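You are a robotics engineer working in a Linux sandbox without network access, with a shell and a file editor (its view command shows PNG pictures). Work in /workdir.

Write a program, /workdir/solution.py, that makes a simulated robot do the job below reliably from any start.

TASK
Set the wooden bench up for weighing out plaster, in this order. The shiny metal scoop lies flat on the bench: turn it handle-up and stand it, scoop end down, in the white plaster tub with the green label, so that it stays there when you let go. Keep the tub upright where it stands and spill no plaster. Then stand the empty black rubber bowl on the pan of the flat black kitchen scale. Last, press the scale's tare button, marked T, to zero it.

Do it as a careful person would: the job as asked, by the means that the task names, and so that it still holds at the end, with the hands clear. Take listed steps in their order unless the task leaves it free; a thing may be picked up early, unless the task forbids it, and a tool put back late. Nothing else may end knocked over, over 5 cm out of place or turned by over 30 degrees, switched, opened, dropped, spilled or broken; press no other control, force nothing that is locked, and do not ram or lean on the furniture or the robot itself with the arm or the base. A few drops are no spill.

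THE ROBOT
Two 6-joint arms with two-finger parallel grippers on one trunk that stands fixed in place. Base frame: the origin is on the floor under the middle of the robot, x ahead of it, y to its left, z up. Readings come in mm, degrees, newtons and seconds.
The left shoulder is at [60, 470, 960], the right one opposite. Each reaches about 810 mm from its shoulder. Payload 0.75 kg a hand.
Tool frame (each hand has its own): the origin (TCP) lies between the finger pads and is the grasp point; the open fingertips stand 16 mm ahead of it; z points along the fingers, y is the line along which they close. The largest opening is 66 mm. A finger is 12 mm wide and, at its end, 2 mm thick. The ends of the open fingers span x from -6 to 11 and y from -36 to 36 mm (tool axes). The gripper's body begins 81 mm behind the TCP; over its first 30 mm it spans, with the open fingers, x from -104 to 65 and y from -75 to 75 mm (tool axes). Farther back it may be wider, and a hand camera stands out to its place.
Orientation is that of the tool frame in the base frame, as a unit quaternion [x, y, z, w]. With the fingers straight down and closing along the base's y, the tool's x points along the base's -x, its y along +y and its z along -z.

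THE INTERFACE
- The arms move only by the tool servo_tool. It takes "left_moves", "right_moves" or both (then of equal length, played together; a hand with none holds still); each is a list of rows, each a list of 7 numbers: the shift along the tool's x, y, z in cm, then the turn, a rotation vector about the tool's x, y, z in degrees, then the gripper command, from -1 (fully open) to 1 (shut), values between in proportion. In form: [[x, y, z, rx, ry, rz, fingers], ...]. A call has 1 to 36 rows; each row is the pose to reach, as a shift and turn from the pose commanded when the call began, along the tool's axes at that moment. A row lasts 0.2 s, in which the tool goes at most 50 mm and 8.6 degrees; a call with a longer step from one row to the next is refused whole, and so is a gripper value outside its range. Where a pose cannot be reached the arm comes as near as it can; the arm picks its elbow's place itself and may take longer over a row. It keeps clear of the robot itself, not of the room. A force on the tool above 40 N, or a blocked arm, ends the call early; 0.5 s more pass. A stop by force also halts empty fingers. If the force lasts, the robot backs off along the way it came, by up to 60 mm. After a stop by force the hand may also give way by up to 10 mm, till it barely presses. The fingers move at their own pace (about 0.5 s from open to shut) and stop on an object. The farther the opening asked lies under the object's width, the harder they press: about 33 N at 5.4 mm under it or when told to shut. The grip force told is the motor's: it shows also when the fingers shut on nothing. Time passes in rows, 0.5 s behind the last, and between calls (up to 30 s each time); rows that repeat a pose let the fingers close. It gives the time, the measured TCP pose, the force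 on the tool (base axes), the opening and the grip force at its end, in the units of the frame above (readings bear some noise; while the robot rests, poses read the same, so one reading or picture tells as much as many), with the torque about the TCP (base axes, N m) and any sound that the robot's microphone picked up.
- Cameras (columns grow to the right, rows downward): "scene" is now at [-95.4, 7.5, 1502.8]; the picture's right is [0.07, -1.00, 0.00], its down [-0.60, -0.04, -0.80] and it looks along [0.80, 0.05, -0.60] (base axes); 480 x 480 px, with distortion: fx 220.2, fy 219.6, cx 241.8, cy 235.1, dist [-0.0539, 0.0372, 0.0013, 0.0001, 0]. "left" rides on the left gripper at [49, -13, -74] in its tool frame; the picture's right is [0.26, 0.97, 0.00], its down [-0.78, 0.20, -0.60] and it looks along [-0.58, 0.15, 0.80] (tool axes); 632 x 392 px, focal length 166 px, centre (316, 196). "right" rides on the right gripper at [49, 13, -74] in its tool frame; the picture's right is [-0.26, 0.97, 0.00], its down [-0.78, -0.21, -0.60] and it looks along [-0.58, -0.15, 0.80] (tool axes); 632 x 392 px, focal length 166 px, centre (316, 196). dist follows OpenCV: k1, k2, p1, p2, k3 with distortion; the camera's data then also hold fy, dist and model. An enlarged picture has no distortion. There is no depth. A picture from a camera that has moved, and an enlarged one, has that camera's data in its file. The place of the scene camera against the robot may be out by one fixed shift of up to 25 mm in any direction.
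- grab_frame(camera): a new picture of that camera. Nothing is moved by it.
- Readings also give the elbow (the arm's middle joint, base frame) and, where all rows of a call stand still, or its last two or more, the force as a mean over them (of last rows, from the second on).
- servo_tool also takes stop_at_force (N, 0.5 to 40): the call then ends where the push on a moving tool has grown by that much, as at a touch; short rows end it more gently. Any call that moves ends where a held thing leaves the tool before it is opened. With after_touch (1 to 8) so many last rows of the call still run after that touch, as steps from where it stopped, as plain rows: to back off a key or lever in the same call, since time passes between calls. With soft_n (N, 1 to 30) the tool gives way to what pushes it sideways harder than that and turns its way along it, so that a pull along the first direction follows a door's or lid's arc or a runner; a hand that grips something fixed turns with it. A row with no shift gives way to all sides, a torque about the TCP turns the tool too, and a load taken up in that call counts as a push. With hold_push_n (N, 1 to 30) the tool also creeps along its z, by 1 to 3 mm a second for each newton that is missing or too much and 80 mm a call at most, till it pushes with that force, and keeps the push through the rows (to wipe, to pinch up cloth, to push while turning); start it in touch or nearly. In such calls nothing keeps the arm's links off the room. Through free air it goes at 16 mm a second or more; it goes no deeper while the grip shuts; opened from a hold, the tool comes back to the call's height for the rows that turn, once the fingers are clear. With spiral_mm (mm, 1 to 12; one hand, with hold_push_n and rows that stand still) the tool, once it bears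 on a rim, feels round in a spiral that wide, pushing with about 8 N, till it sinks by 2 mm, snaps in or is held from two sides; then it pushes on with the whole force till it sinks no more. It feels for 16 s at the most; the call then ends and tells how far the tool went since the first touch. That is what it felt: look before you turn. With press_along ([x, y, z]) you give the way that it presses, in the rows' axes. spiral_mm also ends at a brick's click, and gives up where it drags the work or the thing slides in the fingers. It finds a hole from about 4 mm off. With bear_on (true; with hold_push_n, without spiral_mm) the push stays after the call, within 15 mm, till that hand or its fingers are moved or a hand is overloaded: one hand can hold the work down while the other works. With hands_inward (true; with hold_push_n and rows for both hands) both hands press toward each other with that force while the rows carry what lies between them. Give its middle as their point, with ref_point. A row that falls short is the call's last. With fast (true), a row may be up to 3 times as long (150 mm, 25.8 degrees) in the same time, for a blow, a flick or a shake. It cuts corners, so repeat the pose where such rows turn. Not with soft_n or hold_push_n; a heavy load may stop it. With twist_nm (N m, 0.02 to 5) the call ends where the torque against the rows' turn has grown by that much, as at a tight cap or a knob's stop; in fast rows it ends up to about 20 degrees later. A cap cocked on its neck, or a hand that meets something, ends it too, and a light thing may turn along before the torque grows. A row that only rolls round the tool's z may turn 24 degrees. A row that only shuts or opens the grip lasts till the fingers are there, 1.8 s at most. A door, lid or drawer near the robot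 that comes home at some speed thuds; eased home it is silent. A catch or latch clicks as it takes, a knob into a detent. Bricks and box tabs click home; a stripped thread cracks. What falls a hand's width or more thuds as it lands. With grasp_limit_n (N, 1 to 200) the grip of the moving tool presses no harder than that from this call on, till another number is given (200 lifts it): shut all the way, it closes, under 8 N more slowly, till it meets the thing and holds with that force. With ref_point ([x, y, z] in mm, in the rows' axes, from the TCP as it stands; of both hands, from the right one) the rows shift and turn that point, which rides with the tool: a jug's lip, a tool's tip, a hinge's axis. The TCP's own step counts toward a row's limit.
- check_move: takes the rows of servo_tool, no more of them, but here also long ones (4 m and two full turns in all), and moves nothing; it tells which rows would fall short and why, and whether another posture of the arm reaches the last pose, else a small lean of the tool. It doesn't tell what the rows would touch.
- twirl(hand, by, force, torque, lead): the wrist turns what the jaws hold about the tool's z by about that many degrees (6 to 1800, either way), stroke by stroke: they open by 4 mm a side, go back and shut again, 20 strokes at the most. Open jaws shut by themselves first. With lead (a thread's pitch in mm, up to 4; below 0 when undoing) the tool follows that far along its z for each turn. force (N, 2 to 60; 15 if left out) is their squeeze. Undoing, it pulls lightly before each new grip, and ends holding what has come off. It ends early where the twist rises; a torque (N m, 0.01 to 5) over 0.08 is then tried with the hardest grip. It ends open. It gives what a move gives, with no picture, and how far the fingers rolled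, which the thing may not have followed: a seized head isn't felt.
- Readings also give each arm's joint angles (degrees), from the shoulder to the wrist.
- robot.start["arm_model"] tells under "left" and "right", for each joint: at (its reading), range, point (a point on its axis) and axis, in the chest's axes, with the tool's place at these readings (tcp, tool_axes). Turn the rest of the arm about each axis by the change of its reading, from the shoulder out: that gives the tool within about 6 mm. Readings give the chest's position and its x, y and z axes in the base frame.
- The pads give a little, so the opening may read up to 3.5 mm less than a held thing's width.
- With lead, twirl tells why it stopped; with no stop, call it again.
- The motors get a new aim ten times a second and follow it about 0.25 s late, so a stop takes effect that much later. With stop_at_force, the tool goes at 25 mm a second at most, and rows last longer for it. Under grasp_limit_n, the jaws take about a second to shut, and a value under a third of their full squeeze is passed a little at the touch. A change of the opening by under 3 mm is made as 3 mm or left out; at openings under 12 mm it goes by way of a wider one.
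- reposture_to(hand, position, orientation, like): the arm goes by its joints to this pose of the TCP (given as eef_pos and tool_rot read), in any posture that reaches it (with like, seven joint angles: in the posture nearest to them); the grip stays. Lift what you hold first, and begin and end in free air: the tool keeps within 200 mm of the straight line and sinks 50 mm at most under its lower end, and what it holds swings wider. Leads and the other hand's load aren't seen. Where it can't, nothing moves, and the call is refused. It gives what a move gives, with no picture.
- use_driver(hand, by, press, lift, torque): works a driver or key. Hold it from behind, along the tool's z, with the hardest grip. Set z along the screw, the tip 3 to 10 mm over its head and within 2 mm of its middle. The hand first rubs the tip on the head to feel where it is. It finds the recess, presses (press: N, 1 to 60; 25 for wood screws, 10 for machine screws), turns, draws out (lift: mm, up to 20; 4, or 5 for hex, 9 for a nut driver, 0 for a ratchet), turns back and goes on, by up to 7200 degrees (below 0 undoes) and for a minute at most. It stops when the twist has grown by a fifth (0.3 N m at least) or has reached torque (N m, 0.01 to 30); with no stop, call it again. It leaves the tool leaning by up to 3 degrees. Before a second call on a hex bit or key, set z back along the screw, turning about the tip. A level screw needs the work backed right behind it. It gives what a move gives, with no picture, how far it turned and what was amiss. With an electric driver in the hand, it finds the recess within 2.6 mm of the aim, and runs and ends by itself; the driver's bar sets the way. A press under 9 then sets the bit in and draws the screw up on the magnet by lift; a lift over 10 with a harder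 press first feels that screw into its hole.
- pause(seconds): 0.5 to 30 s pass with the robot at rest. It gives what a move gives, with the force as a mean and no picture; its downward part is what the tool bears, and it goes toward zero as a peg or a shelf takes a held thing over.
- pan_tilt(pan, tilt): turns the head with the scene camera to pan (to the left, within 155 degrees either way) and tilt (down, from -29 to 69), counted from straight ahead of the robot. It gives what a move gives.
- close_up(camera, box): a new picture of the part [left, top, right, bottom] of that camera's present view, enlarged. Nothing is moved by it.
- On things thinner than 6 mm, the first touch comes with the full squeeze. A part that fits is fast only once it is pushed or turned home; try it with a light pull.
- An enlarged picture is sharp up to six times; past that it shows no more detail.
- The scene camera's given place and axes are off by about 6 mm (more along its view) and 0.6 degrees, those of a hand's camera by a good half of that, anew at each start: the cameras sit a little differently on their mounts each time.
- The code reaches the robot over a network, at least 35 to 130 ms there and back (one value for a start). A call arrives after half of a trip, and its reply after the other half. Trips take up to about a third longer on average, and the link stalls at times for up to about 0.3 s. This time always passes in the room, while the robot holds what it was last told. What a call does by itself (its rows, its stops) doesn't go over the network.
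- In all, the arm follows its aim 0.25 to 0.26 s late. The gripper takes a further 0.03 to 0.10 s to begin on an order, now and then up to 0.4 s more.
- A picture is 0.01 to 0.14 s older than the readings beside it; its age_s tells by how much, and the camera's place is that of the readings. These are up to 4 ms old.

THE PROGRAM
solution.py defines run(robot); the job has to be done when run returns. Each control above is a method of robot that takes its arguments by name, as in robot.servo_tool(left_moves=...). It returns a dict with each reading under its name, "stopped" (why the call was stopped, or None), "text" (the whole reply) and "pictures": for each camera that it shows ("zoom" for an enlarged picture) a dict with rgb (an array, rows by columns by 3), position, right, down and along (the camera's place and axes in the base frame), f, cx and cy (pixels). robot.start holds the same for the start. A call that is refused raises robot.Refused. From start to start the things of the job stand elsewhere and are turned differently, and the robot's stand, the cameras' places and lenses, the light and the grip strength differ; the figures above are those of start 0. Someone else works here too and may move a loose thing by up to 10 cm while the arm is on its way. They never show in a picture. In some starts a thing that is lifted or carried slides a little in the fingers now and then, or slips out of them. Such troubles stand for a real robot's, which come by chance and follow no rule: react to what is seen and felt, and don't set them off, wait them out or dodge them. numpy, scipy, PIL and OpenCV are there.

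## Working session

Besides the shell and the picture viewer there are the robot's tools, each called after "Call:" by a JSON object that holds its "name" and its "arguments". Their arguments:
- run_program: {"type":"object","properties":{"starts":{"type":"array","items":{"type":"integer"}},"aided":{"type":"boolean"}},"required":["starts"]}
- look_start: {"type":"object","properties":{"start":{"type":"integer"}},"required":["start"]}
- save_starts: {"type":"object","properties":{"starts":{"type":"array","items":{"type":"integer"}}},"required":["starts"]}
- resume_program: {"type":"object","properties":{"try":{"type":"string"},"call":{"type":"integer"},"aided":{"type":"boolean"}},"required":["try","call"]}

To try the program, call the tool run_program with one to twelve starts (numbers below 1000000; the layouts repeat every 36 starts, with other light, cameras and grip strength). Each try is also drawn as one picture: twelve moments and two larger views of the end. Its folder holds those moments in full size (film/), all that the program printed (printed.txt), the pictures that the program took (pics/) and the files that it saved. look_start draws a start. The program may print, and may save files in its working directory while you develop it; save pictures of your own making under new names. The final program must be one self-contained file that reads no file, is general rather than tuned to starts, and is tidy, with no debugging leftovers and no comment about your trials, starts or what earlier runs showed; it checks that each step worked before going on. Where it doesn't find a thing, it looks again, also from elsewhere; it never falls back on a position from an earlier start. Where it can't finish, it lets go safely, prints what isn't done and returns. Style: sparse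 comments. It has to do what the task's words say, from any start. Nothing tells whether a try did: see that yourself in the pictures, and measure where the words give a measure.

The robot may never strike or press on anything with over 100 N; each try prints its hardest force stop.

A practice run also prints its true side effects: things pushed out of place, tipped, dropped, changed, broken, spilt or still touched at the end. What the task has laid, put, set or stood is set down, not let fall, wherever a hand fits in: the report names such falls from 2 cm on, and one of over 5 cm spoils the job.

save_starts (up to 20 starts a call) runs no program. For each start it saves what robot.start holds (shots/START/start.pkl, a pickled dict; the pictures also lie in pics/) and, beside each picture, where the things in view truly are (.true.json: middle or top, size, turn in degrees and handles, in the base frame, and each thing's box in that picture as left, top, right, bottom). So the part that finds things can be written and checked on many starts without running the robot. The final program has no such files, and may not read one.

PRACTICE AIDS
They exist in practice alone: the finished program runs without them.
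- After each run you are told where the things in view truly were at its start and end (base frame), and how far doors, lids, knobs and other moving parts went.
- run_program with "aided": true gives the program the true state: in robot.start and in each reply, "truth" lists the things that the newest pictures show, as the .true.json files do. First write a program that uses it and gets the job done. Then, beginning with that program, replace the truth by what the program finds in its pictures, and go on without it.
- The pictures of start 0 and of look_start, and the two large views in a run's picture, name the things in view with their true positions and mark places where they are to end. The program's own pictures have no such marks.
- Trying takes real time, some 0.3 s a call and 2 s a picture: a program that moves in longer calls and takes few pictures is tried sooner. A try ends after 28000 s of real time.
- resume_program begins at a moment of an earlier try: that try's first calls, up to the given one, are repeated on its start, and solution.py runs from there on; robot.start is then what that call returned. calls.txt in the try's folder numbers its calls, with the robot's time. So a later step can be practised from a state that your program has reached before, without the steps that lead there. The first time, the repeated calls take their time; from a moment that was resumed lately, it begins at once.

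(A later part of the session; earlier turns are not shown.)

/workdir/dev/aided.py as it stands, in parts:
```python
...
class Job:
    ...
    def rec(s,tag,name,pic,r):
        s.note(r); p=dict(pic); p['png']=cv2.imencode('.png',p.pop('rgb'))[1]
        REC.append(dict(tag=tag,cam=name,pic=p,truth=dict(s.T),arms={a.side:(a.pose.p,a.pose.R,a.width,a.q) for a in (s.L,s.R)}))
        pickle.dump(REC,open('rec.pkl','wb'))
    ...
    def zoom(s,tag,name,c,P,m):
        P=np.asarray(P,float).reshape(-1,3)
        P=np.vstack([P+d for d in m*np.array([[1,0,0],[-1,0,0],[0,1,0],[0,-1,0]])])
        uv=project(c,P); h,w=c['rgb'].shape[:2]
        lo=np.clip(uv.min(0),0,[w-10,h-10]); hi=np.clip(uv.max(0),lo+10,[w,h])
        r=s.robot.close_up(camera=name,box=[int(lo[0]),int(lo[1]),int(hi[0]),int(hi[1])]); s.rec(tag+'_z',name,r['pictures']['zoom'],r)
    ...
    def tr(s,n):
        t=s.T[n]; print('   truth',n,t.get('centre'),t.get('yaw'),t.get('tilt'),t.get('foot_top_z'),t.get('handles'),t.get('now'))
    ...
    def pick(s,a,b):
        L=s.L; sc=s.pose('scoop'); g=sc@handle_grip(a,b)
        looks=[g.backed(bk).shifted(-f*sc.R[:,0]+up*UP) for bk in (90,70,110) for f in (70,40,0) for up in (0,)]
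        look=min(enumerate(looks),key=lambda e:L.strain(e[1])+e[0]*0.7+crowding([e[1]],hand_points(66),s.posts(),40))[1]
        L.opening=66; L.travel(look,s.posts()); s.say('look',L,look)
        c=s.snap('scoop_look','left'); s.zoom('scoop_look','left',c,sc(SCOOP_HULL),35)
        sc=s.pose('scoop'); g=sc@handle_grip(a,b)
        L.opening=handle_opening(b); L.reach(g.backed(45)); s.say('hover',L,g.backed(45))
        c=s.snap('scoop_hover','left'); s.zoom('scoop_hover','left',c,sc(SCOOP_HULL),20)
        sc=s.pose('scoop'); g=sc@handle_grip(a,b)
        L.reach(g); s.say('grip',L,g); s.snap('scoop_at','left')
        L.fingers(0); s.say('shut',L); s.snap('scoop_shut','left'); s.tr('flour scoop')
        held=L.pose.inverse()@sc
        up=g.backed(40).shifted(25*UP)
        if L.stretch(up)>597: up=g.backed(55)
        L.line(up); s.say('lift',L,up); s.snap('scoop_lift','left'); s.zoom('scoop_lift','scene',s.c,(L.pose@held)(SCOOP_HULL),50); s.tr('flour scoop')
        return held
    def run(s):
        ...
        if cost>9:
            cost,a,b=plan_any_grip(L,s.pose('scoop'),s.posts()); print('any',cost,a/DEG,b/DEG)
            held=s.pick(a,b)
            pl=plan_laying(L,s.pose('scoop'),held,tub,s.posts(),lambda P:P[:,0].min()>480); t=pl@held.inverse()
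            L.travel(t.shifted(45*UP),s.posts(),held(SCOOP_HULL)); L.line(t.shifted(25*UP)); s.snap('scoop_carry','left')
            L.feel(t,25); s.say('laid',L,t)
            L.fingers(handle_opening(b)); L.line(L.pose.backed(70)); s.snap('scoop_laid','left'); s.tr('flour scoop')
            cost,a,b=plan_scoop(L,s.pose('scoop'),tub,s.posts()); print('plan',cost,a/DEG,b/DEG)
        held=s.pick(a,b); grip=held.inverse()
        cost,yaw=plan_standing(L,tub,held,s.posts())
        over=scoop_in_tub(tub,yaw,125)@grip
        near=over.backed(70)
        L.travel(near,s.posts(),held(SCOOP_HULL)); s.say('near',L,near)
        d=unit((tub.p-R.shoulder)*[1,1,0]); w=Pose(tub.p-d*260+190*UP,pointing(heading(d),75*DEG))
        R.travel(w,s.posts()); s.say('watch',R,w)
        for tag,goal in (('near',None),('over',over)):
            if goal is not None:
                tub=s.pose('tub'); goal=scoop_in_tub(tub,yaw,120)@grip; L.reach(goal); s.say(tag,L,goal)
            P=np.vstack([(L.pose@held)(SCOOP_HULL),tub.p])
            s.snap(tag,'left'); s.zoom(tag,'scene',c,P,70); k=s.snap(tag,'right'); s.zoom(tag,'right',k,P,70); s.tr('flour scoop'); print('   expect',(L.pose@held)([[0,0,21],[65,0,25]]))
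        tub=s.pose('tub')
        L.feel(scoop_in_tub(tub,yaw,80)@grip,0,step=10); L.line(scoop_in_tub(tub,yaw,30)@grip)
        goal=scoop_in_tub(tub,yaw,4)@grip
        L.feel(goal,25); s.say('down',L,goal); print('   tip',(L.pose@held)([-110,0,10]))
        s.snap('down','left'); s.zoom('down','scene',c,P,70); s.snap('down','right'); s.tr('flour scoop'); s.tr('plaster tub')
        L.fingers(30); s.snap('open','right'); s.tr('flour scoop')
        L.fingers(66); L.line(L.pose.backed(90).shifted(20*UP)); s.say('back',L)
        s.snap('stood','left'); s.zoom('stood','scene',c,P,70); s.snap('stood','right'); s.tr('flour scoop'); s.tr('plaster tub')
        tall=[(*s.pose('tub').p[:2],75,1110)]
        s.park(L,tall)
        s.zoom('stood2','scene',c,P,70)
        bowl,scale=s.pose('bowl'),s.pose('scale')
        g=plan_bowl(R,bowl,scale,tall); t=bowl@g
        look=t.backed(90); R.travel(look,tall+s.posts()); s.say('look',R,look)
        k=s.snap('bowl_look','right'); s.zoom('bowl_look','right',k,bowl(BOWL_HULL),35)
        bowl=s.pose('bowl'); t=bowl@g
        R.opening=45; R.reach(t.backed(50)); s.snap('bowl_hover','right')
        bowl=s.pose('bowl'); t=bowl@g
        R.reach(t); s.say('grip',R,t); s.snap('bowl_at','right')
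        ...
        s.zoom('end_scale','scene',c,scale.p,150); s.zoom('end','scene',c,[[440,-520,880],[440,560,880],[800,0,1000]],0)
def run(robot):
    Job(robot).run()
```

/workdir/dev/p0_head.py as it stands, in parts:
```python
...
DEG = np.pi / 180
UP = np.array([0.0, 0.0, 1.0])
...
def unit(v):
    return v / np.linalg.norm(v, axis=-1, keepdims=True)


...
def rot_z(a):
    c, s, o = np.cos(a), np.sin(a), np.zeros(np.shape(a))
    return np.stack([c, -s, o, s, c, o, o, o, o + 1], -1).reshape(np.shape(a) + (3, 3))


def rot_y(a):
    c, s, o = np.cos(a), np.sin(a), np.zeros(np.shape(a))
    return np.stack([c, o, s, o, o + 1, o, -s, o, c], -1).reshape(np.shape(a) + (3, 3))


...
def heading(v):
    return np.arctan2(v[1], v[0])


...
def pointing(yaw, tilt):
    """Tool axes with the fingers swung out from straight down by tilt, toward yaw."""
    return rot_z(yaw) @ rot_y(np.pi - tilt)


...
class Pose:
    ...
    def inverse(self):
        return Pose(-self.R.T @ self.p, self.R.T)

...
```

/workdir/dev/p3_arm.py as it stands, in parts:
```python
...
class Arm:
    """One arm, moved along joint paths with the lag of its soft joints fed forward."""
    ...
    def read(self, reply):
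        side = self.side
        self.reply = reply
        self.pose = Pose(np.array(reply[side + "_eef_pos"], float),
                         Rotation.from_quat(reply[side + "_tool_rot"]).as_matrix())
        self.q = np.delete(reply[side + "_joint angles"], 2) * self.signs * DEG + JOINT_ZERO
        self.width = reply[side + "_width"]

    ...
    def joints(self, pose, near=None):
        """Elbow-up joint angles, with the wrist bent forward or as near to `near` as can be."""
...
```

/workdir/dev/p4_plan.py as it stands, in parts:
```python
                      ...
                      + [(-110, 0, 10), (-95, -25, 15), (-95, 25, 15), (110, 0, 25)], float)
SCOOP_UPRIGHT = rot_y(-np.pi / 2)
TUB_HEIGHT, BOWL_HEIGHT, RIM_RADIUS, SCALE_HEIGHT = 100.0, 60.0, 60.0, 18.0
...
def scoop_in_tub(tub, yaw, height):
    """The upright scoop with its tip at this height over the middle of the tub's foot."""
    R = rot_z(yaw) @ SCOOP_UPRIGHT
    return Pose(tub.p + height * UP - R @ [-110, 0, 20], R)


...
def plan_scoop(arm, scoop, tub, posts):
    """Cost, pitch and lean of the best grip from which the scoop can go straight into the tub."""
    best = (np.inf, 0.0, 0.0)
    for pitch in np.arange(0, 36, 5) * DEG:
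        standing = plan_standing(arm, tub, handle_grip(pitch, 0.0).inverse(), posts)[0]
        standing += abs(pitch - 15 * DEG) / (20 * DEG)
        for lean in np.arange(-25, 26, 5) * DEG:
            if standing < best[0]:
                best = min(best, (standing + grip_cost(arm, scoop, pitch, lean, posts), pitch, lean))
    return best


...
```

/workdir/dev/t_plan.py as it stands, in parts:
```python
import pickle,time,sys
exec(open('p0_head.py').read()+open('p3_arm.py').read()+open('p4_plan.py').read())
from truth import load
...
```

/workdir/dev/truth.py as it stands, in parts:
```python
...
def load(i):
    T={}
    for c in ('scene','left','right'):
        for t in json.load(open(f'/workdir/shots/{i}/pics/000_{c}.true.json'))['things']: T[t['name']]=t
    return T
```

Call:
{"name": "run_program", "arguments": {"starts": [1,5,7], "aided": true}}

```text
start 1: the program ran to its end; ended at 135 s after 106 calls; force stops 0; side effects: none; picture: runs/007_start1/film.png
truly, at the start (base frame, mm): flour scoop middle [529.0, 300.0, 901.0], turned -146.0 degrees; plaster tub middle [612.0, 102.0, 930.0], turned 119.0 degrees; rubber bowl middle [612.0, -90.0, 910.0], turned -50.0 degrees; kitchen scale pan top [578.0, -280.0, 898.0], turned -90.0 degrees; kitchen scale middle [560.0, -280.0, 889.0], turned -90.0 degrees
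truly, at the end (base frame, mm): flour scoop middle [587.0, 119.0, 987.0], turned 145.0 degrees; plaster tub middle [612.0, 102.0, 930.0], turned 119.0 degrees; rubber bowl middle [587.0, -284.0, 928.0], turned -76.0 degrees; kitchen scale pan top [578.0, -280.0, 898.0], turned -90.0 degrees; kitchen scale tare button middle [474.0, -335.0, 899.0], slid to -0.0 (shut 0.0, open 2.0)
truly, parts that move: kitchen scale tare button slides from 0 (shut) to 2 (open) mm: -0 at the start, -0 to 2 on the way, -0 at the end; cordless driver chuck turns from 0 (shut) to 360 (open) degrees: -0 at the start, -0 to -0 on the way, -0 at the end; cordless driver trigger slides from 0 (shut) to 8 (open) mm: -0 at the start, -0 to -0 on the way, -0 at the end; cordless driver direction switch turns from 0 (shut) to 90 (open) degrees: 0 at the start, 0 to 0 on the way, 0 at the end; laser measure key slides from 0 (shut) to 4 (open) mm: -0 at the start, -0 to -0 on the way, -0 at the end
 truth plaster tub [612.0, 102.0, 930.0] 119.0 0 [880.0, 980.0] None None
   truth flour scoop [601.0, 100.0, 995.0] -154.0 91 [882.0, 1107.0] [[595.0, 102.0, 1060.0]] None
back left t 73.6 p [ 564.3  181.5 1090. ] err None w 65.8 0.1 F [16.9, -7.0, -1.6]  []
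   truth flour scoop [587.0, 119.0, 988.0] 145.0 105 [874.0, 1101.0] [[571.0, 133.0, 1050.0]] None
   truth plaster tub [612.0, 102.0, 930.0] 119.0 0 [880.0, 980.0] None None
look right t 90.7 p [ 536.5  -97.3 1003.5] err (array([ 0.8,  0.6, -0. ]), array([-0.4, -0.2, -0. ])) w 66.1 0.1 F [-19.5, -14.7, -5.7]  []
grip right t 94.3 p [565.3 -63.9 925.1] err (array([ 0.1, -0.9, -0.9]), array([-0.1, -0.2, -0.1])) w 45.1 0.0 F [-19.8, -17.6, -1.5]  []
shut right t 96.0 p [566.2 -62.6 925. ] err None w 3.1 26.7 F [-10.3, -7.7, 1.2]  []
   truth rubber bowl [618.0, -88.0, 917.0] -45.0 7 [877.0, 956.0] None None
lift right t 97.8 p [554.9 -74.1 970.5] err None w 3.1 27.3 F [-0.9, 0.5, -9.6]  []
   truth rubber bowl [606.0, -98.0, 962.0] -45.0 7 [923.0, 1000.0] None None
overpan right t 102.2 p [ 552.  -234.9  967.6] err (array([-0. , -1.5, -0.4]), array([ 0.1, -0.2, -0.3])) w 3.1 27.1 F [2.9, 1.3, 6.7]  []
   truth rubber bowl [583.0, -282.0, 957.0] -75.0 7 [918.0, 996.0] None None
      feel -19 [ 0.3  0.7 -0.2] [-2.6, 0.4, 4.2]
      feel -13 [-0.3  1.2 -0.3] [-3.0, -1.7, 4.2]
      feel -7 [-0.3  1.4 -1.5] [2.8, -0.4, 5.7]
      feel -1 [ 0.2 -0.6 -1.3] [2.5, 0.4, 6.2]
      feel 5 [-0.8 -0.9 -6.9] [0.6, 0.7, 10.8]
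      feel 11 [ -2.4  -1.5 -12.2] [4.5, 4.0, 16.7]
set right t 110.0 p [ 554.5 -231.2  943.9] err (array([2.5, 2.2, 0.9]), array([ 0.5, -1.1,  0. ])) w 3.1 27.0 F [4.5, 4.0, 16.7]  []
   truth rubber bowl [585.0, -279.0, 934.0] -76.0 7 [896.0, 973.0] None None
   truth rubber bowl [587.0, -284.0, 928.0] -76.0 0 [898.0, 958.0] None None
hover right t 121.2 p [ 477.  -334.8  931. ] err (array([ 0.6, -0.6, -1. ]), array([-0.3, -0.1,  0.1])) w 0.0 21.6 F [1.5, 0.4, 5.2]  []
press -5 right t 122.6 p [ 475.9 -334.7  923. ] err (array([-0.5, -0.5,  6. ]), array([-0.1, -0.4,  0. ])) w 0.0 21.3 F [1.5, 0.9, 5.7]  []
press 0 right t 123.6 p [ 475.4 -333.7  917.9] err (array([-1. ,  0.5,  0.9]), array([ 0.1, -0.1,  0. ])) w 0.0 21.0 F [3.1, 1.6, 7.9]  []
press 5 right t 124.7 p [ 475.6 -333.8  914.3] err (array([-0.8,  0.4, -2.7]), array([ 0.3, -0.4,  0. ])) w 0.0 20.9 F [2.4, 1.1, 9.6]  ['heard: click']
   truth kitchen scale tare button [474.0, -335.0, 897.0] None None None [[474.0, -335.0, 898.0]] 2.0

start 5: the program ran to its end; ended at 158 s after 139 calls; force stops 0; side effects: none; picture: runs/007_start5/film.png
truly, at the start (base frame, mm): flour scoop middle [721.0, 327.0, 901.0], turned -83.0 degrees; plaster tub middle [593.0, 70.0, 930.0], turned 14.0 degrees; rubber bowl middle [635.0, -104.0, 910.0], turned -172.0 degrees; kitchen scale pan top [628.0, -280.0, 898.0], turned -90.0 degrees; kitchen scale middle [610.0, -280.0, 889.0], turned -90.0 degrees
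truly, at the end (base frame, mm): flour scoop middle [571.0, 92.0, 990.0], turned 133.0 degrees; plaster tub middle [593.0, 70.0, 930.0], turned 14.0 degrees; rubber bowl middle [627.0, -282.0, 928.0], turned -165.0 degrees; kitchen scale pan top [628.0, -280.0, 898.0], turned -90.0 degrees; kitchen scale tare button middle [524.0, -335.0, 899.0], slid to -0.0 (shut 0.0, open 2.0)
truly, parts that move: kitchen scale tare button slides from 0 (shut) to 2 (open) mm: -0 at the start, -0 to 1.4 on the way, -0 at the end; cordless driver chuck turns from 0 (shut) to 360 (open) degrees: -0 at the start, -0 to -0 on the way, -0 at the end; cordless driver trigger slides from 0 (shut) to 8 (open) mm: -0 at the start, -0 to -0 on the way, -0 at the end; cordless driver direction switch turns from 0 (shut) to 90 (open) degrees: 0 at the start, 0 to 0 on the way, 0 at the end; fourth hinge screw slides from 0 (shut) to 10 (open) mm: 0 at the start, 0 to 0 on the way, 0 at the end; third hinge screw slides from 0 (shut) to 10 (open) mm: 0 at the start, 0 to 0 on the way, 0 at the end; third rail dowel slides from 0 (shut) to 14 (open) mm: 0 at the start, 0 to 0 on the way, 0 at the end; second rail dowel slides from 0 (shut) to 14 (open) mm: 0 at the start, 0 to 0 on the way, 0 at the end
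tub [593.0, 70.0, 930.0] 14.0 0 [880.0, 980.0] None None
   truth flour scoop [585.0, 89.0, 994.0] 89.0 96 [881.0, 1107.0] [[584.0, 101.0, 1059.0]] None
back left t 96.4 p [ 547.8  151.3 1081. ] err None w 66.0 0.0 F [16.7, -7.8, -2.3]  []
   truth flour scoop [571.0, 92.0, 990.0] 134.0 102 [877.0, 1103.0] [[560.0, 107.0, 1053.0]] None
   truth plaster tub [593.0, 70.0, 930.0] 14.0 0 [880.0, 980.0] None None
look right t 112.9 p [ 592.3 -167.6 1002.5] err (array([ 2.3, -1.5, -1. ]), array([-0.1, -0.1, -0.4])) w 66.0 0.1 F [-21.4, -13.7, -6.2]  []
grip right t 116.0 p [ 635.  -158.6  924.3] err (array([ 0. , -0.6, -1.7]), array([-0. ,  0.1, -0.1])) w 44.8 0.0 F [-22.9, -13.6, -2.0]  []
shut right t 117.5 p [ 635.8 -159.2  924. ] err None w 3.6 27.0 F [-23.4, -14.6, -0.7]  []
   truth rubber bowl [635.0, -95.0, 915.0] -173.0 5 [879.0, 951.0] None None
lift right t 119.1 p [ 618.6 -158.5  970.7] err None w 3.6 26.9 F [-0.5, -0.7, -8.6]  []
   truth rubber bowl [618.0, -95.0, 961.0] -173.0 5 [926.0, 996.0] None None
overpan right t 123.5 p [ 642.7 -332.8  967. ] err (array([-0.4,  0.3,  0. ]), array([0.1, 0.3, 0.3])) w 3.6 26.8 F [4.2, 0.2, 5.6]  []
   truth rubber bowl [628.0, -275.0, 953.0] -158.0 4 [918.0, 988.0] None None
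      feel -19 [0.8 0.5 3.4] [22.0, 3.8, 1.5]
      feel -13 [ 1.3 -0.6  1.9] [4.8, 1.1, 5.2]
      feel -7 [-0.1 -0.8 -0.5] [-12.9, -1.6, 0.4]
      feel -1 [-1.1  1.  -1. ] [9.6, 1.6, 11.3]
      feel 5 [-1.2  0.9 -6.9] [9.9, 0.4, 16.0]
      feel 11 [ -1.4   0.9 -12.9] [3.0, -1.3, 17.9]
set right t 132.6 p [ 644.6 -334.1  943.9] err (array([ 1.5, -1. ,  1.9]), array([ 0.1, -1.3, -0.2])) w 3.6 26.5 F [3.0, -1.3, 17.9]  []
   truth rubber bowl [630.0, -275.0, 931.0] -158.0 3 [897.0, 965.0] None None
   truth rubber bowl [627.0, -282.0, 928.0] -165.0 0 [898.0, 958.0] None None
hover right t 144.5 p [ 525.1 -335.4  931.3] err (array([-1.3, -1.1, -0.7]), array([-0.3,  0.2,  0.1])) w 0.0 20.0 F [-3.7, -1.3, 2.6]  []
press -5 right t 145.6 p [ 526.1 -333.2  923.3] err (array([-0.3,  1.1,  6.3]), array([-0.1, -0.4,  0.2])) w 0.0 19.5 F [3.2, -0.1, 6.7]  []
press 0 right t 146.5 p [ 526.2 -333.8  919.3] err (array([-0.2,  0.5,  2.3]), array([ 0.3,  0. , -0.3])) w 0.0 19.7 F [3.4, 1.9, 7.2]  []
press 5 right t 147.5 p [ 526.8 -333.7  915.4] err (array([ 0.4,  0.6, -1.6]), array([ 0. , -0.1, -0.1])) w 0.0 19.6 F [4.4, 2.1, 7.8]  ['heard: click']
   truth kitchen scale tare button [524.0, -335.0, 898.0] None None None [[524.0, -335.0, 899.0]] 1.4

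start 7: the program ran to its end; ended at 181 s after 122 calls; force stops 0; side effects: none; picture: runs/007_start7/film.png
truly, at the start (base frame, mm): flour scoop middle [598.0, 343.0, 901.0], turned 166.0 degrees; plaster tub middle [530.0, 177.0, 930.0], turned 90.0 degrees; rubber bowl middle [595.0, 17.0, 910.0], turned -71.0 degrees; kitchen scale pan top [578.0, -180.0, 898.0], turned -90.0 degrees
truly, at the end (base frame, mm): flour scoop middle [542.0, 146.0, 984.0], turned -63.0 degrees; plaster tub middle [530.0, 177.0, 930.0], turned 90.0 degrees; rubber bowl middle [595.0, 17.0, 910.0], turned -71.0 degrees; kitchen scale pan top [578.0, -180.0, 898.0], turned -90.0 degrees; kitchen scale tare button middle [474.0, -235.0, 899.0], slid to -0.0 (shut 0.0, open 2.0)
truly, parts that move: kitchen scale tare button slides from 0 (shut) to 2 (open) mm: -0 at the start, -0 to -0 on the way, -0 at the end; cordless driver chuck turns from 0 (shut) to 360 (open) degrees: -0 at the start, -0 to -0 on the way, -0 at the end; cordless driver trigger slides from 0 (shut) to 8 (open) mm: -0 at the start, -0 to -0 on the way, -0 at the end; cordless driver direction switch turns from 0 (shut) to 90 (open) degrees: 0 at the start, 0 to 0 on the way, 0 at the end; laser measure key slides from 0 (shut) to 4 (open) mm: -0 at the start, -0 to -0 on the way, -0 at the end
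ht t 125.6 p [ 595.4  -52.6 1038. ] err None w 0.0 19.2 F [22.1, 17.7, 1.9]  []
   truth rubber bowl [595.0, 17.0, 910.0] -71.0 0 [880.0, 940.0] None None
overpan right t 134.8 p [ 600.1 -245.1 1085.3] err (array([ -7. , -21. ,  40.3]), array([12.4, -0.2, -3.4])) w 0.0 19.3 F [-15.3, -5.0, -2.5]  []
   truth rubber bowl [595.0, 17.0, 910.0] -71.0 0 [880.0, 940.0] None None
      feel -63 [  5.9  22.4 -10. ] [3.7, 1.3, -7.1]
set right t 137.8 p [ 594.8 -265.7 1089.6] err (array([-12.3, -41.6,  69.6]), array([11.9,  2.3, -2.7])) w 0.0 18.8 F [3.7, 1.3, -7.1]  []
   truth rubber bowl [595.0, 17.0, 910.0] -71.0 0 [880.0, 940.0] None None
   truth rubber bowl [595.0, 17.0, 910.0] -71.0 0 [880.0, 940.0] None None
hover right t 158.1 p [ 468.7 -222.6  973.5] err (array([-7.5, 11.2, 41.5]), array([12.3,  0.1, -3.1])) w 0.0 20.6 F [-14.2, -8.3, -3.9]  []
press -5 right t 159.3 p [ 470.6 -219.   967.3] err (array([-5.6, 14.8, 50.3]), array([12.3, -0.3, -2.9])) w 0.0 20.7 F [2.5, 0.9, 5.6]  []
press 0 right t 160.3 p [ 470.3 -217.6  963.3] err (array([-5.9, 16.2, 46.3]), array([12.5, -0.4, -2.8])) w 0.0 20.5 F [2.0, 0.5, 5.0]  []
press 5 right t 161.2 p [ 471.1 -217.   958.7] err (array([-5.1, 16.8, 41.7]), array([12.5, -0.4, -2.9])) w 0.0 21.0 F [1.6, -0.4, 5.5]  []
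press 10 right t 162.2 p [ 470.  -216.2  953.2] err (array([-6.2, 17.6, 36.2]), array([12.3, -0.4, -2.9])) w 0.0 20.9 F [2.9, 0.4, 5.2]  []
press 15 right t 163.2 p [ 470.5 -215.1  948.6] err (array([-5.7, 18.7, 31.6]), array([12.4, -0.5, -3. ])) w 0.0 20.7 F [2.0, 0.3, 5.1]  []
press 20 right t 164.2 p [ 470.5 -214.3  943.6] err (array([-5.7, 19.5, 26.6]), array([12.3, -0.4, -3.1])) w 0.0 21.4 F [2.6, 1.3, 5.3]  []
press 25 right t 165.2 p [ 471.2 -213.3  938.4] err (array([-5. , 20.5, 21.4]), array([12.3, -0.6, -3.1])) w 0.0 20.4 F [2.3, 0.1, 6.2]  []
press 30 right t 166.2 p [ 471.6 -211.6  933.8] err (array([-4.6, 22.2, 16.8]), array([12.3, -0.6, -3. ])) w 0.0 21.3 F [1.6, 0.6, 5.6]  []
press 35 right t 167.1 p [ 470.7 -210.1  928.1] err (array([-5.5, 23.7, 11.1]), array([12.3, -0.6, -3. ])) w 0.0 21.3 F [1.5, 0.6, 5.6]  []
press 40 right t 168.1 p [ 470.8 -208.8  922.5] err (array([-5.4, 25. ,  5.5]), array([12.2, -0.5, -3. ])) w 0.0 21.6 F [1.7, 0.3, 4.5]  []
press 45 right t 169.1 p [ 471.1 -208.   917.7] err (array([-5.1, 25.8,  0.7]), array([12.3, -0.4, -3.1])) w 0.0 20.7 F [2.3, 0.7, 6.1]  []
   truth kitchen scale tare button [474.0, -235.0, 899.0] None None None [[474.0, -235.0, 901.0]] -0.0
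```

```bash
cd /workdir; head -c 5200 runs/007_start7/printed.txt; echo; echo ======; head -c 5500 runs/007_start5/printed.txt; sed -n 25,45p runs/007_start7/calls.txt
```

```text
plan 1.8641840243184071 35.0 10.0
look left t 15.6 p [558.3 367.  978.5] err (array([ 1.3,  0.1, -1.8]), array([-0. ,  0. ,  0.1])) w 66.0 0.0 F [4.0, 0.3, 6.0]  []
hover left t 17.4 p [511.7 371.  945.9] err (array([-0.9, -0.4,  1.9]), array([-0.4, -0.2,  0.1])) w 49.9 0.2 F [16.7, -2.2, -0.6]  []
grip left t 18.9 p [537.1 359.2 909.1] err (array([1. , 0.3, 1.4]), array([-0.2, -0.4,  0.2])) w 49.9 0.1 F [-13.9, 3.0, 1.9]  []
shut left t 20.4 p [537.8 358.6 909.4] err None w 16.1 26.8 F [-14.7, 2.4, 0.9]  []
   truth flour scoop [595.0, 334.0, 901.0] 163.0 6 [877.0, 926.0] [[532.0, 352.0, 905.0]] None
lift left t 22.1 p [516.5 368.3 964.6] err (array([ 1.3, -1.7, -0.4]), array([ 0.4,  0.2, -0.2])) w 16.1 27.3 F [-1.1, -0.6, -10.9]  []
   truth flour scoop [575.0, 346.0, 955.0] 163.0 6 [929.0, 980.0] [[512.0, 364.0, 959.0]] None
near left t 36.5 p [ 492.4  233.5 1223.3] err (array([-2.3,  0.4,  5.4]), array([-0.1, -0.7,  0. ])) w 15.4 27.2 F [-1.4, 2.1, 2.1]  []
watch right t 56.0 p [ 378.4  -55.3 1143.5] err (array([  1.2, -21.9,  73.5]), array([12.4,  2.1, -4.1])) w 66.0 0.0 F [-6.9, -11.1, -4.8]  []
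   truth flour scoop [493.0, 231.0, 1149.0] -76.0 86 [1037.0, 1260.0] [[494.0, 231.0, 1214.0]] None
   expect [[ 497.   225.9 1161.2]
 [ 494.6  229.7 1226.1]]
over left t 59.1 p [ 527.2  187.  1171.1] err (array([ 1.4,  1.6, -1.1]), array([0.3, 0. , 0.3])) w 15.4 27.1 F [17.9, -9.1, 7.3]  []
   truth flour scoop [526.0, 185.0, 1099.0] -74.0 85 [988.0, 1210.0] [[527.0, 184.0, 1165.0]] None
   expect [[ 531.   179.9 1108.9]
 [ 529.5  183.2 1173.9]]
      feel -29 [-0.5 -2.4 -0.6] [20.0, -8.2, 7.8]
      feel -19 [ 0.3 -2.4 -0.4] [20.4, -7.1, 6.9]
      feel -9 [-0.  -1.9  2. ] [7.8, -1.6, 6.4]
      feel 1 [-0.5 -2.1  3.3] [8.1, -2.9, 6.6]
      feel -23 [-2.5 -2.2 -0.5] [0.0, -1.4, 4.9]
      feel -17 [-1.8 -1.4 -1.4] [3.1, 1.2, 6.9]
      feel -11 [-1.5 -1.1 -1. ] [3.5, 0.5, 7.2]
      feel -5 [-1.4 -1.3 -3.2] [1.9, 0.9, 7.0]
      feel 1 [-2.2 -1.  -8.9] [4.5, -0.6, 12.3]
down left t 73.5 p [ 528.   186.3 1064.3] err (array([2.2, 0.9, 8.1]), array([-0.7, -1. ,  0.4])) w 15.4 27.4 F [4.5, -0.6, 12.3]  []
   tip [539.3 166.7 892.5]
   truth flour scoop [522.0, 180.0, 995.0] -82.0 87 [883.0, 1106.0] [[523.0, 181.0, 1060.0]] None
   truth plaster tub [530.0, 177.0, 930.0] 90.0 0 [880.0, 980.0] None None
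   truth flour scoop [542.0, 146.0, 984.0] -63.0 54 [880.0, 1088.0] [[561.0, 114.0, 1038.0]] None
back left t 78.8 p [ 488.5  250.5 1125.3] err None w 66.0 0.0 F [-0.1, -2.0, -9.6]  []
   truth flour scoop [542.0, 146.0, 984.0] -63.0 54 [880.0, 1088.0] [[561.0, 114.0, 1038.0]] None
   truth plaster tub [530.0, 177.0, 930.0] 90.0 0 [880.0, 980.0] None None
look right t 109.0 p [ 558.8  -75.2 1066.2] err (array([  2.9, -13.4,  76.9]), array([13. , -0.1, -3.4])) w 66.0 0.1 F [-8.1, -8.0, -0.8]  []
grip right t 122.2 p [ 611.6  -33.2 1002. ] err (array([-1.9,  0.5, 76. ]), array([11.7,  0.9, -3. ])) w 45.1 0.1 F [-19.8, -19.1, -5.2]  []
shut right t 123.7 p [ 611.7  -33.1 1002. ] err None w 0.0 19.6 F [-19.9, -17.2, -4.2]  []
   truth rubber bowl [595.0, 17.0, 910.0] -71.0 0 [880.0, 940.0] None None
lift right t 125.6 p [ 595.4  -52.6 1038. ] err None w 0.0 19.2 F [22.1, 17.7, 1.9]  []
   truth rubber bowl [595.0, 17.0, 910.0] -71.0 0 [880.0, 940.0] None None
overpan right t 134.8 p [ 600.1 -245.1 1085.3] err (array([ -7. , -21. ,  40.3]), array([12.4, -0.2, -3.4])) w 0.0 19.3 F [-15.3, -5.0, -2.5]  []
   truth rubber bowl [595.0, 17.0, 910.0] -71.0 0 [880.0, 940.0] None None
      feel -63 [  5.9  22.4 -10. ] [3.7, 1.3, -7.1]
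set right t 137.8 p [ 594.8 -265.7 1089.6] err (array([-12.3, -41.6,  69.6]), array([11.9,  2.3, -2.7])) w 0.0 18.8 F [3.7, 1.3, -7.1]  []
   truth rubber bowl [595.0, 17.0, 910.0] -71.0 0 [880.0, 940.0] None None
   truth rubber bowl [595.0, 17.0, 910.0] -71.0 0 [880.0, 940.0] None None
hover right t 158.1 p [ 468.7 -222.6  973.5] err (array([-7.5, 11.2, 41.5]), array([12.3,  0.1, -3.1])) w 0.0 20.6 F [-14.2, -8.3, -3.9]  []
press -5 right t 159.3 p [ 470.6 -219.   967.3] err (array([-5.6, 14.8, 50.3]), array([12.3, -0.3, -2.9])) w 0.0 20.7 F [2.5, 0.9, 5.6]  []
press 0 right t 160.3 p [ 470.3 -217.6  963.3] err (array([-5.9, 16.2, 46.3]), array([12.5, -0.4, -2.8])) w 0.0 20.5 F [2.0, 0.5, 5.0]  []
press 5 right t 161.2 p [ 471.1 -217.   958.7] err (array([-5.1, 16.8, 41.7]), array([12.5, -0.4, -2.9])) w 0.0 21.0 F [1.6, -0.4, 5.5]  []
press 10 right t 162.2 p [ 470.  -216.2  953.2] err (array([-6.2, 17.6, 36.2]), array([12.3, -0.4, -2.9])) w 0.0 20.9 F [2.9, 0.4, 5.2]  []
press 15 right t 163.2 p [ 470.5 -215.1  948.6] err (array([-5.7, 18.7, 31.6]), array([12.4, -0.5, -3. ])) w 0.0 20.7 F [2.0, 0.3, 5.1]  []
press 20 right t 164.2 p [ 470.5 -214.3  943.6] err (array([-5.7, 19.5, 26.6]), array([12.3, -0.4, -3.1])) w 0.0 21.4 F [2.6, 1.3, 5.3]  []
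press 25 right t 165.2 p [ 471.2 -213.3  938.4] err (array([-5. , 20.5, 21.4]), array([12.3, -0.6, -3.1])) w 0.0 20.4 F [2.3, 0.1, 6.2]  []
press 30 right t 166.2 p [ 471.6 -211.6  933.8] err (array([-4.6, 22.2, 16.8]), array([12.3, -0.6, -3. ])) w 0.0 21.3 F [1.6, 0.6, 5.6]  []
press 35 right t 167.1 p [ 470.7 -210.1  928.1] err (array([-5.5, 23.
======
plan inf 0.0 -25.0
any 7.677915434764242 -20.0 35.0
look left t 13.6 p [666.  361.4 981.6] err (array([1.7, 0. , 2.3]), array([ 0. , -0.4,  0.2])) w 66.0 0.2 F [-11.2, 2.1, 0.5]  []
hover left t 15.1 p [685.4 354.6 944.3] err (array([ 0.4,  0.6, -0.4]), array([-0.1, -0. ,  0.2])) w 36.0 0.1 F [-21.6, 1.7, -1.4]  []
grip left t 16.6 p [710.6 342.6 908.2] err (array([-0.1,  1.4, -1.9]), array([ 0.2,  0. , -0. ])) w 36.0 0.0 F [-22.2, 3.7, 0.6]  []
shut left t 18.1 p [711.9 341.9 908. ] err None w 17.6 27.0 F [-23.5, 4.3, -0.2]  []
   truth flour scoop [709.0, 401.0, 901.0] -83.0 1 [880.0, 922.0] [[718.0, 336.0, 905.0]] None
lift left t 19.7 p [686.8 353.  952.6] err (array([ -1. ,   0.4, -13.3]), array([ 0.4,  1.1, -0.3])) w 17.6 27.0 F [24.6, -2.8, -2.3]  []
   truth flour scoop [684.0, 412.0, 945.0] -84.0 2 [924.0, 967.0] [[692.0, 347.0, 949.0]] None
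      feel -20 [ 1.7 -1.2  1.4] [4.4, 0.1, 4.5]
      feel -14 [ 0.8 -2.   0.9] [4.1, 0.8, 5.7]
      feel -8 [ 2.  -1.1  1.5] [2.9, 0.7, 5.0]
      feel -2 [ 1.  -0.9  0.6] [-17.2, -0.5, 0.0]
      feel 4 [ 0.  -1.4 -0.1] [-1.1, 1.2, 4.1]
      feel 10 [ 0.2 -1.2 -3.9] [2.7, 1.3, 7.9]
      feel 16 [ 0.2  1.  -5. ] [4.6, 0.1, 8.7]
      feel 22 [ -0.4   1.1 -10.1] [-1.5, 0.1, 12.7]
laid left t 34.0 p [588.5 360.3 895.6] err (array([  0.1,  -1.6, -12.4]), array([-0.1, -1. , -0.2])) w 17.6 26.5 F [-1.5, 0.1, 12.7]  []
   truth flour scoop [618.0, 414.0, 901.0] -116.0 0 [880.0, 921.0] [[590.0, 355.0, 905.0]] None
plan 0.0 14.999999999999998 0.0
look left t 41.8 p [598.9 373.3 994. ] err (array([1. , 0.5, 0.1]), array([-0.2, -0.4,  0. ])) w 66.0 0.1 F [-18.2, 7.3, -6.1]  []
hover left t 45.5 p [585.4 347.  946.4] err (array([-0.1, -0.3, -4. ]), array([ 0.1,  0.6, -0.1])) w 56.0 0.1 F [27.1, -9.5, 2.0]  []
grip left t 47.1 p [589.1 357.4 909.5] err (array([-1.5, -0.4,  2.6]), array([-0.2, -0.1, -0.2])) w 56.0 0.1 F [0.6, -0.2, 5.1]  []
shut left t 48.6 p [589.9 357.8 908.5] err None w 17.2 27.2 F [-6.8, 1.5, 1.6]  []
   truth flour scoop [611.0, 417.0, 901.0] -113.0 6 [874.0, 927.0] [[586.0, 357.0, 904.0]] None
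lift left t 50.4 p [585.2 347.4 962.7] err (array([-0.9, -1.1, -7.9]), array([-0. ,  0.6, -0. ])) w 17.2 27.3 F [1.1, 0.1, -9.9]  []
   truth flour scoop [607.0, 407.0, 955.0] -114.0 5 [930.0, 980.0] [[582.0, 346.0, 958.0]] None
near left t 57.9 p [ 556.8  136.4 1194.5] err (array([ 0.2, -0.5, -1.5]), array([0.4, 0.1, 0.1])) w 17.2 26.9 F [-1.6, 1.6, 3.2]  []
watch right t 72.6 p [ 409.1 -113.7 1066.9] err (array([-1.3,  1.4, -3.1]), array([-0.8,  0.2, -0.3])) w 66.0 0.1 F [-0.1, -2.2, 4.3]  []
   truth flour scoop [558.0, 137.0, 1136.0] -13.0 86 [1023.0, 1249.0] [[563.0, 140.0, 1201.0]] None
   expect [[ 560.8  130.5 1131.6]
 [ 559.   133.6 1196.6]]
over left t 75.6 p [ 588.7   77.2 1170. ] err (array([ 0.2, -0. , -2.8]), array([ 0.4,  0.3, -0. ])) w 17.2 26.9 F [14.5, -5.5, 1.0]  []
   truth flour scoop [590.0, 79.0, 1114.0] -13.0 86 [1001.0, 1227.0] [[594.0, 82.0, 1179.0]] None
   expect [[ 592.4   71.2 1107.1]
 [ 590.9   74.4 1172.1]]
      feel -27 [-1.5 -0.5  3.6] [20.4, -10.4, 5.0]
      feel -17 [-1.7  0.3  8.1] [24.3, -11.0, 2.9]
      feel -7 [-2.1 -1.4  3.9] [18.7, -9.9, 2.3]
      feel 3 [-1.7 -0.6  5.4] [20.1, -8.4, 2.6]
      feel -19 [1.6 1.6 3.4] [-9.1, 3.0, 0.8]
      feel -13 [0.7 0.1 1. ] [1.7, 0.2, 4.2]
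      feel -7 [2.  1.6 0.4] [2.3, -0.5, 4.3]
      feel -1 [-0.1  0.3 -0.6] [0.1, -0.4, 4.9]
      feel 5 [-0.4  0.  -1.2] [-2.0, 0.3, 4.7]
      feel 11 [ 0.1  1.3 -4.5] [3.1, -0.3, 6.4]
      feel 17 [ 0.3  0.6 -7.4] [2.0, -0.8, 6.8]
down left t 91.2 p [ 587.7   74.9 1047.3] err (array([-0.8, -2.3, -9.5]), array([-0.3, -0.7, -0.1])) w 17.2 26.9 F [2.0, -0.8, 6.8]  []
   tip [598.9  57.7 874.7]
   truth flour scoop [594.0, 76.0, 994.0] 5.0 88 [882.0, 1107.0] [[597.0, 80.0, 1060.0]] None
   truth plaster tub [593.0, 70.0, 930.0] 14.0 0 [880.0, 980.0] None None
   truth flour scoop [585.0, 89.0, 994.0] 89.0 96 [881.0, 1107.0] [[584.0, 101.0, 1059.0]] None
back left t 96.4 p [ 547.8  151.3 1081. ] err None w 66.0 0.0 F [16.7, -7.8, -2.3]  []
   truth flour scoop [571.0, 92.0, 990.0] 134.0 102 [877.0, 1103.0] [[560.0, 107.0, 1053.0]] None
   truth plaster tub [593.0, 70.0, 930.0] 14.0 0 [880.0, 980.0] None None
look right t 112.9 p [ 592.3 -167.6 1002.5] err (array([ 2.3, -1.5, -1. ]), array([-0.1, -0.1, -0.4])) w 66.0 0.1 F [-21.4, -13.7, -6.2]  []
grip right t 116.0 p [ 635.  -158.6  924.3] err (array([ 0. , -0.6, -1.7]), array([-0. ,  0.1, -0.1])) w 44.8 0.0 F [-22.9, -13.6, -2.0]  []
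shut right t 117.5 p [ 635.8 -159.2  924. ] err None w 3.6 27.0 F [-23.4, -14.6, -0.7]  []
   truth rubber bowl [635.0, -95.0, 915.0] -173.0 5 [879.0, 951.0] None None
lift right t 119.1 p [ 618.6 -158.5  970.7] err None w 3.6 26.9 F [-0.5, -0.7, -8.6]  []
   truth rubber bowl [618.0, -95.0, 961.0] -173.0 5 [926.0, 996.0] None None
overpan right t 123.5 p [ 642.7 -332.8  967. ] err (array([-0.4,  0.3,  0. ]), array([0.1, 0.3, 0.3])) w 3.6 26.8 F [4.2, 0.2, 5.6]  []
   truth rubber bowl [628.0, -275.0, 953.0] -158.0 4 [918.0, 988.0] None None
      feel -19 [0.8 0.5 3.4] [22.0, 3.8, 1.5]
      feel -13 [ 1.3 -0.6  1.9] [4.8, 1.1, 5.2]
      feel -7 [-0.1 -0.8 -0.5] [-12.9, -1.6, 0.4]
      feel -1 [-1.1  1.  -1. ] [9.6, 1.6, 11.3]
      feel 5 [-1.2  0.9 -6.9] [9.9, 0.4, 16.0]
      feel 11 [ -1.4   0.9 -12.9] [3.0, -1.3, 17.9]
set right t 132.6 p [ 644.6 -334.1  943.9] err (array([ 1.5, -1. ,  1.9]), array([ 0.1, -1.3, -0.2])) w 3.6 26.5 F [3.0, -1.25 34.8 s servo_tool
26 36.5 s servo_tool
27 42.8 s servo_tool
28 48.9 s servo_tool
29 54.3 s servo_tool
30 56.0 s servo_tool
31 56.0 s grab_frame
32 56.1 s close_up
33 56.2 s grab_frame
34 56.3 s close_up
35 58.1 s servo_tool
36 59.1 s servo_tool
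37 59.2 s grab_frame
38 59.3 s close_up
39 59.4 s grab_frame
40 59.5 s close_up
41 60.9 s servo_tool
42 62.3 s servo_tool
43 64.8 s servo_tool
44 66.2 s servo_tool
45 67.5 s servo_tool
```

```bash
cd /workdir/dev; python3 - <<'E'
exec(open('p0_head.py').read()+open('p3_arm.py').read())
import pickle
class Rb: pass
r=Rb(); r.start=pickle.load(open('../shots/7/start.pkl','rb')); R=Arm(r,'right')
tub=np.array([530,177,880.]); d=unit((tub-R.shoulder)*[1,1,0]); w=Pose(tub-d*260+190*UP,pointing(heading(d),75*DEG))
print('watch pose joints',R.joints(w)/DEG)
s=open('p4_plan.py').read()
s=s.replace('''    R = rot_z(yaw) @ SCOOP_UPRIGHT
    return Pose(tub.p + height * UP - R @ [-110, 0, 20], R)''','''    R = rot_z(yaw) @ SCOOP_UPRIGHT
    return Pose(tub.p + rot_z(yaw) @ [12, 0, height] - R @ SCOOP_TIP, R)''')
s=s.replace("SCOOP_UPRIGHT = rot_y(-np.pi / 2)","SCOOP_TIP = np.array([-110.0, 0.0, 10.0])\nSCOOP_UPRIGHT = rot_y(-98 * DEG)")
s=s.replace("abs(pitch - 15 * DEG)","abs(pitch - 20 * DEG)")
open('p4_plan.py','w').write(s)
s=open('aided.py').read()
s=s.replace("w=Pose(tub.p-d*260+190*UP,pointing(heading(d),75*DEG))","w=Pose(tub.p-d*230+260*UP,pointing(heading(d),60*DEG))")
s=s.replace("        s.tr('flour scoop')\n","        s.tr('flour scoop')\n")
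s=s.replace("        held=s.pick(a,b); grip=held.inverse()","        held=s.pick(a,b); grip=held.inverse(); s.held=held")
s=s.replace("truth=dict(s.T),","truth=dict(s.T),held=(s.held.p,s.held.R) if hasattr(s,'held') else None,")
s=s.replace("        s.zoom('stood2','scene',c,P,70)","        s.zoom('stood2','scene',c,P,70)")
s=s.replace("def run(robot):\n    Job(robot).run()","""class Spy:
    def __init__(s,r): s.r=r; s.start=r.start; s.Refused=r.Refused
    def __getattr__(s,n):
        def f(**k):
            o=getattr(s.r,n)(**k)
            ex=[l for l in o['text'].split('\\n') if not l.startswith(('clock','left','right','chest','head pan','taken')) and 'times; it' not in l]
            if ex: print('   NOTE',n,ex)
            return o
        return f
def run(robot):
    Job(Spy(robot)).run()""")
open('aided.py','w').write(s)
E
cat p0_head.py p3_arm.py p4_plan.py aided.py > ../solution.py
```

```text
watch pose joints [  54.00844273   14.80540174  101.72037085 -180.           11.52577259
 -180.        ]
```

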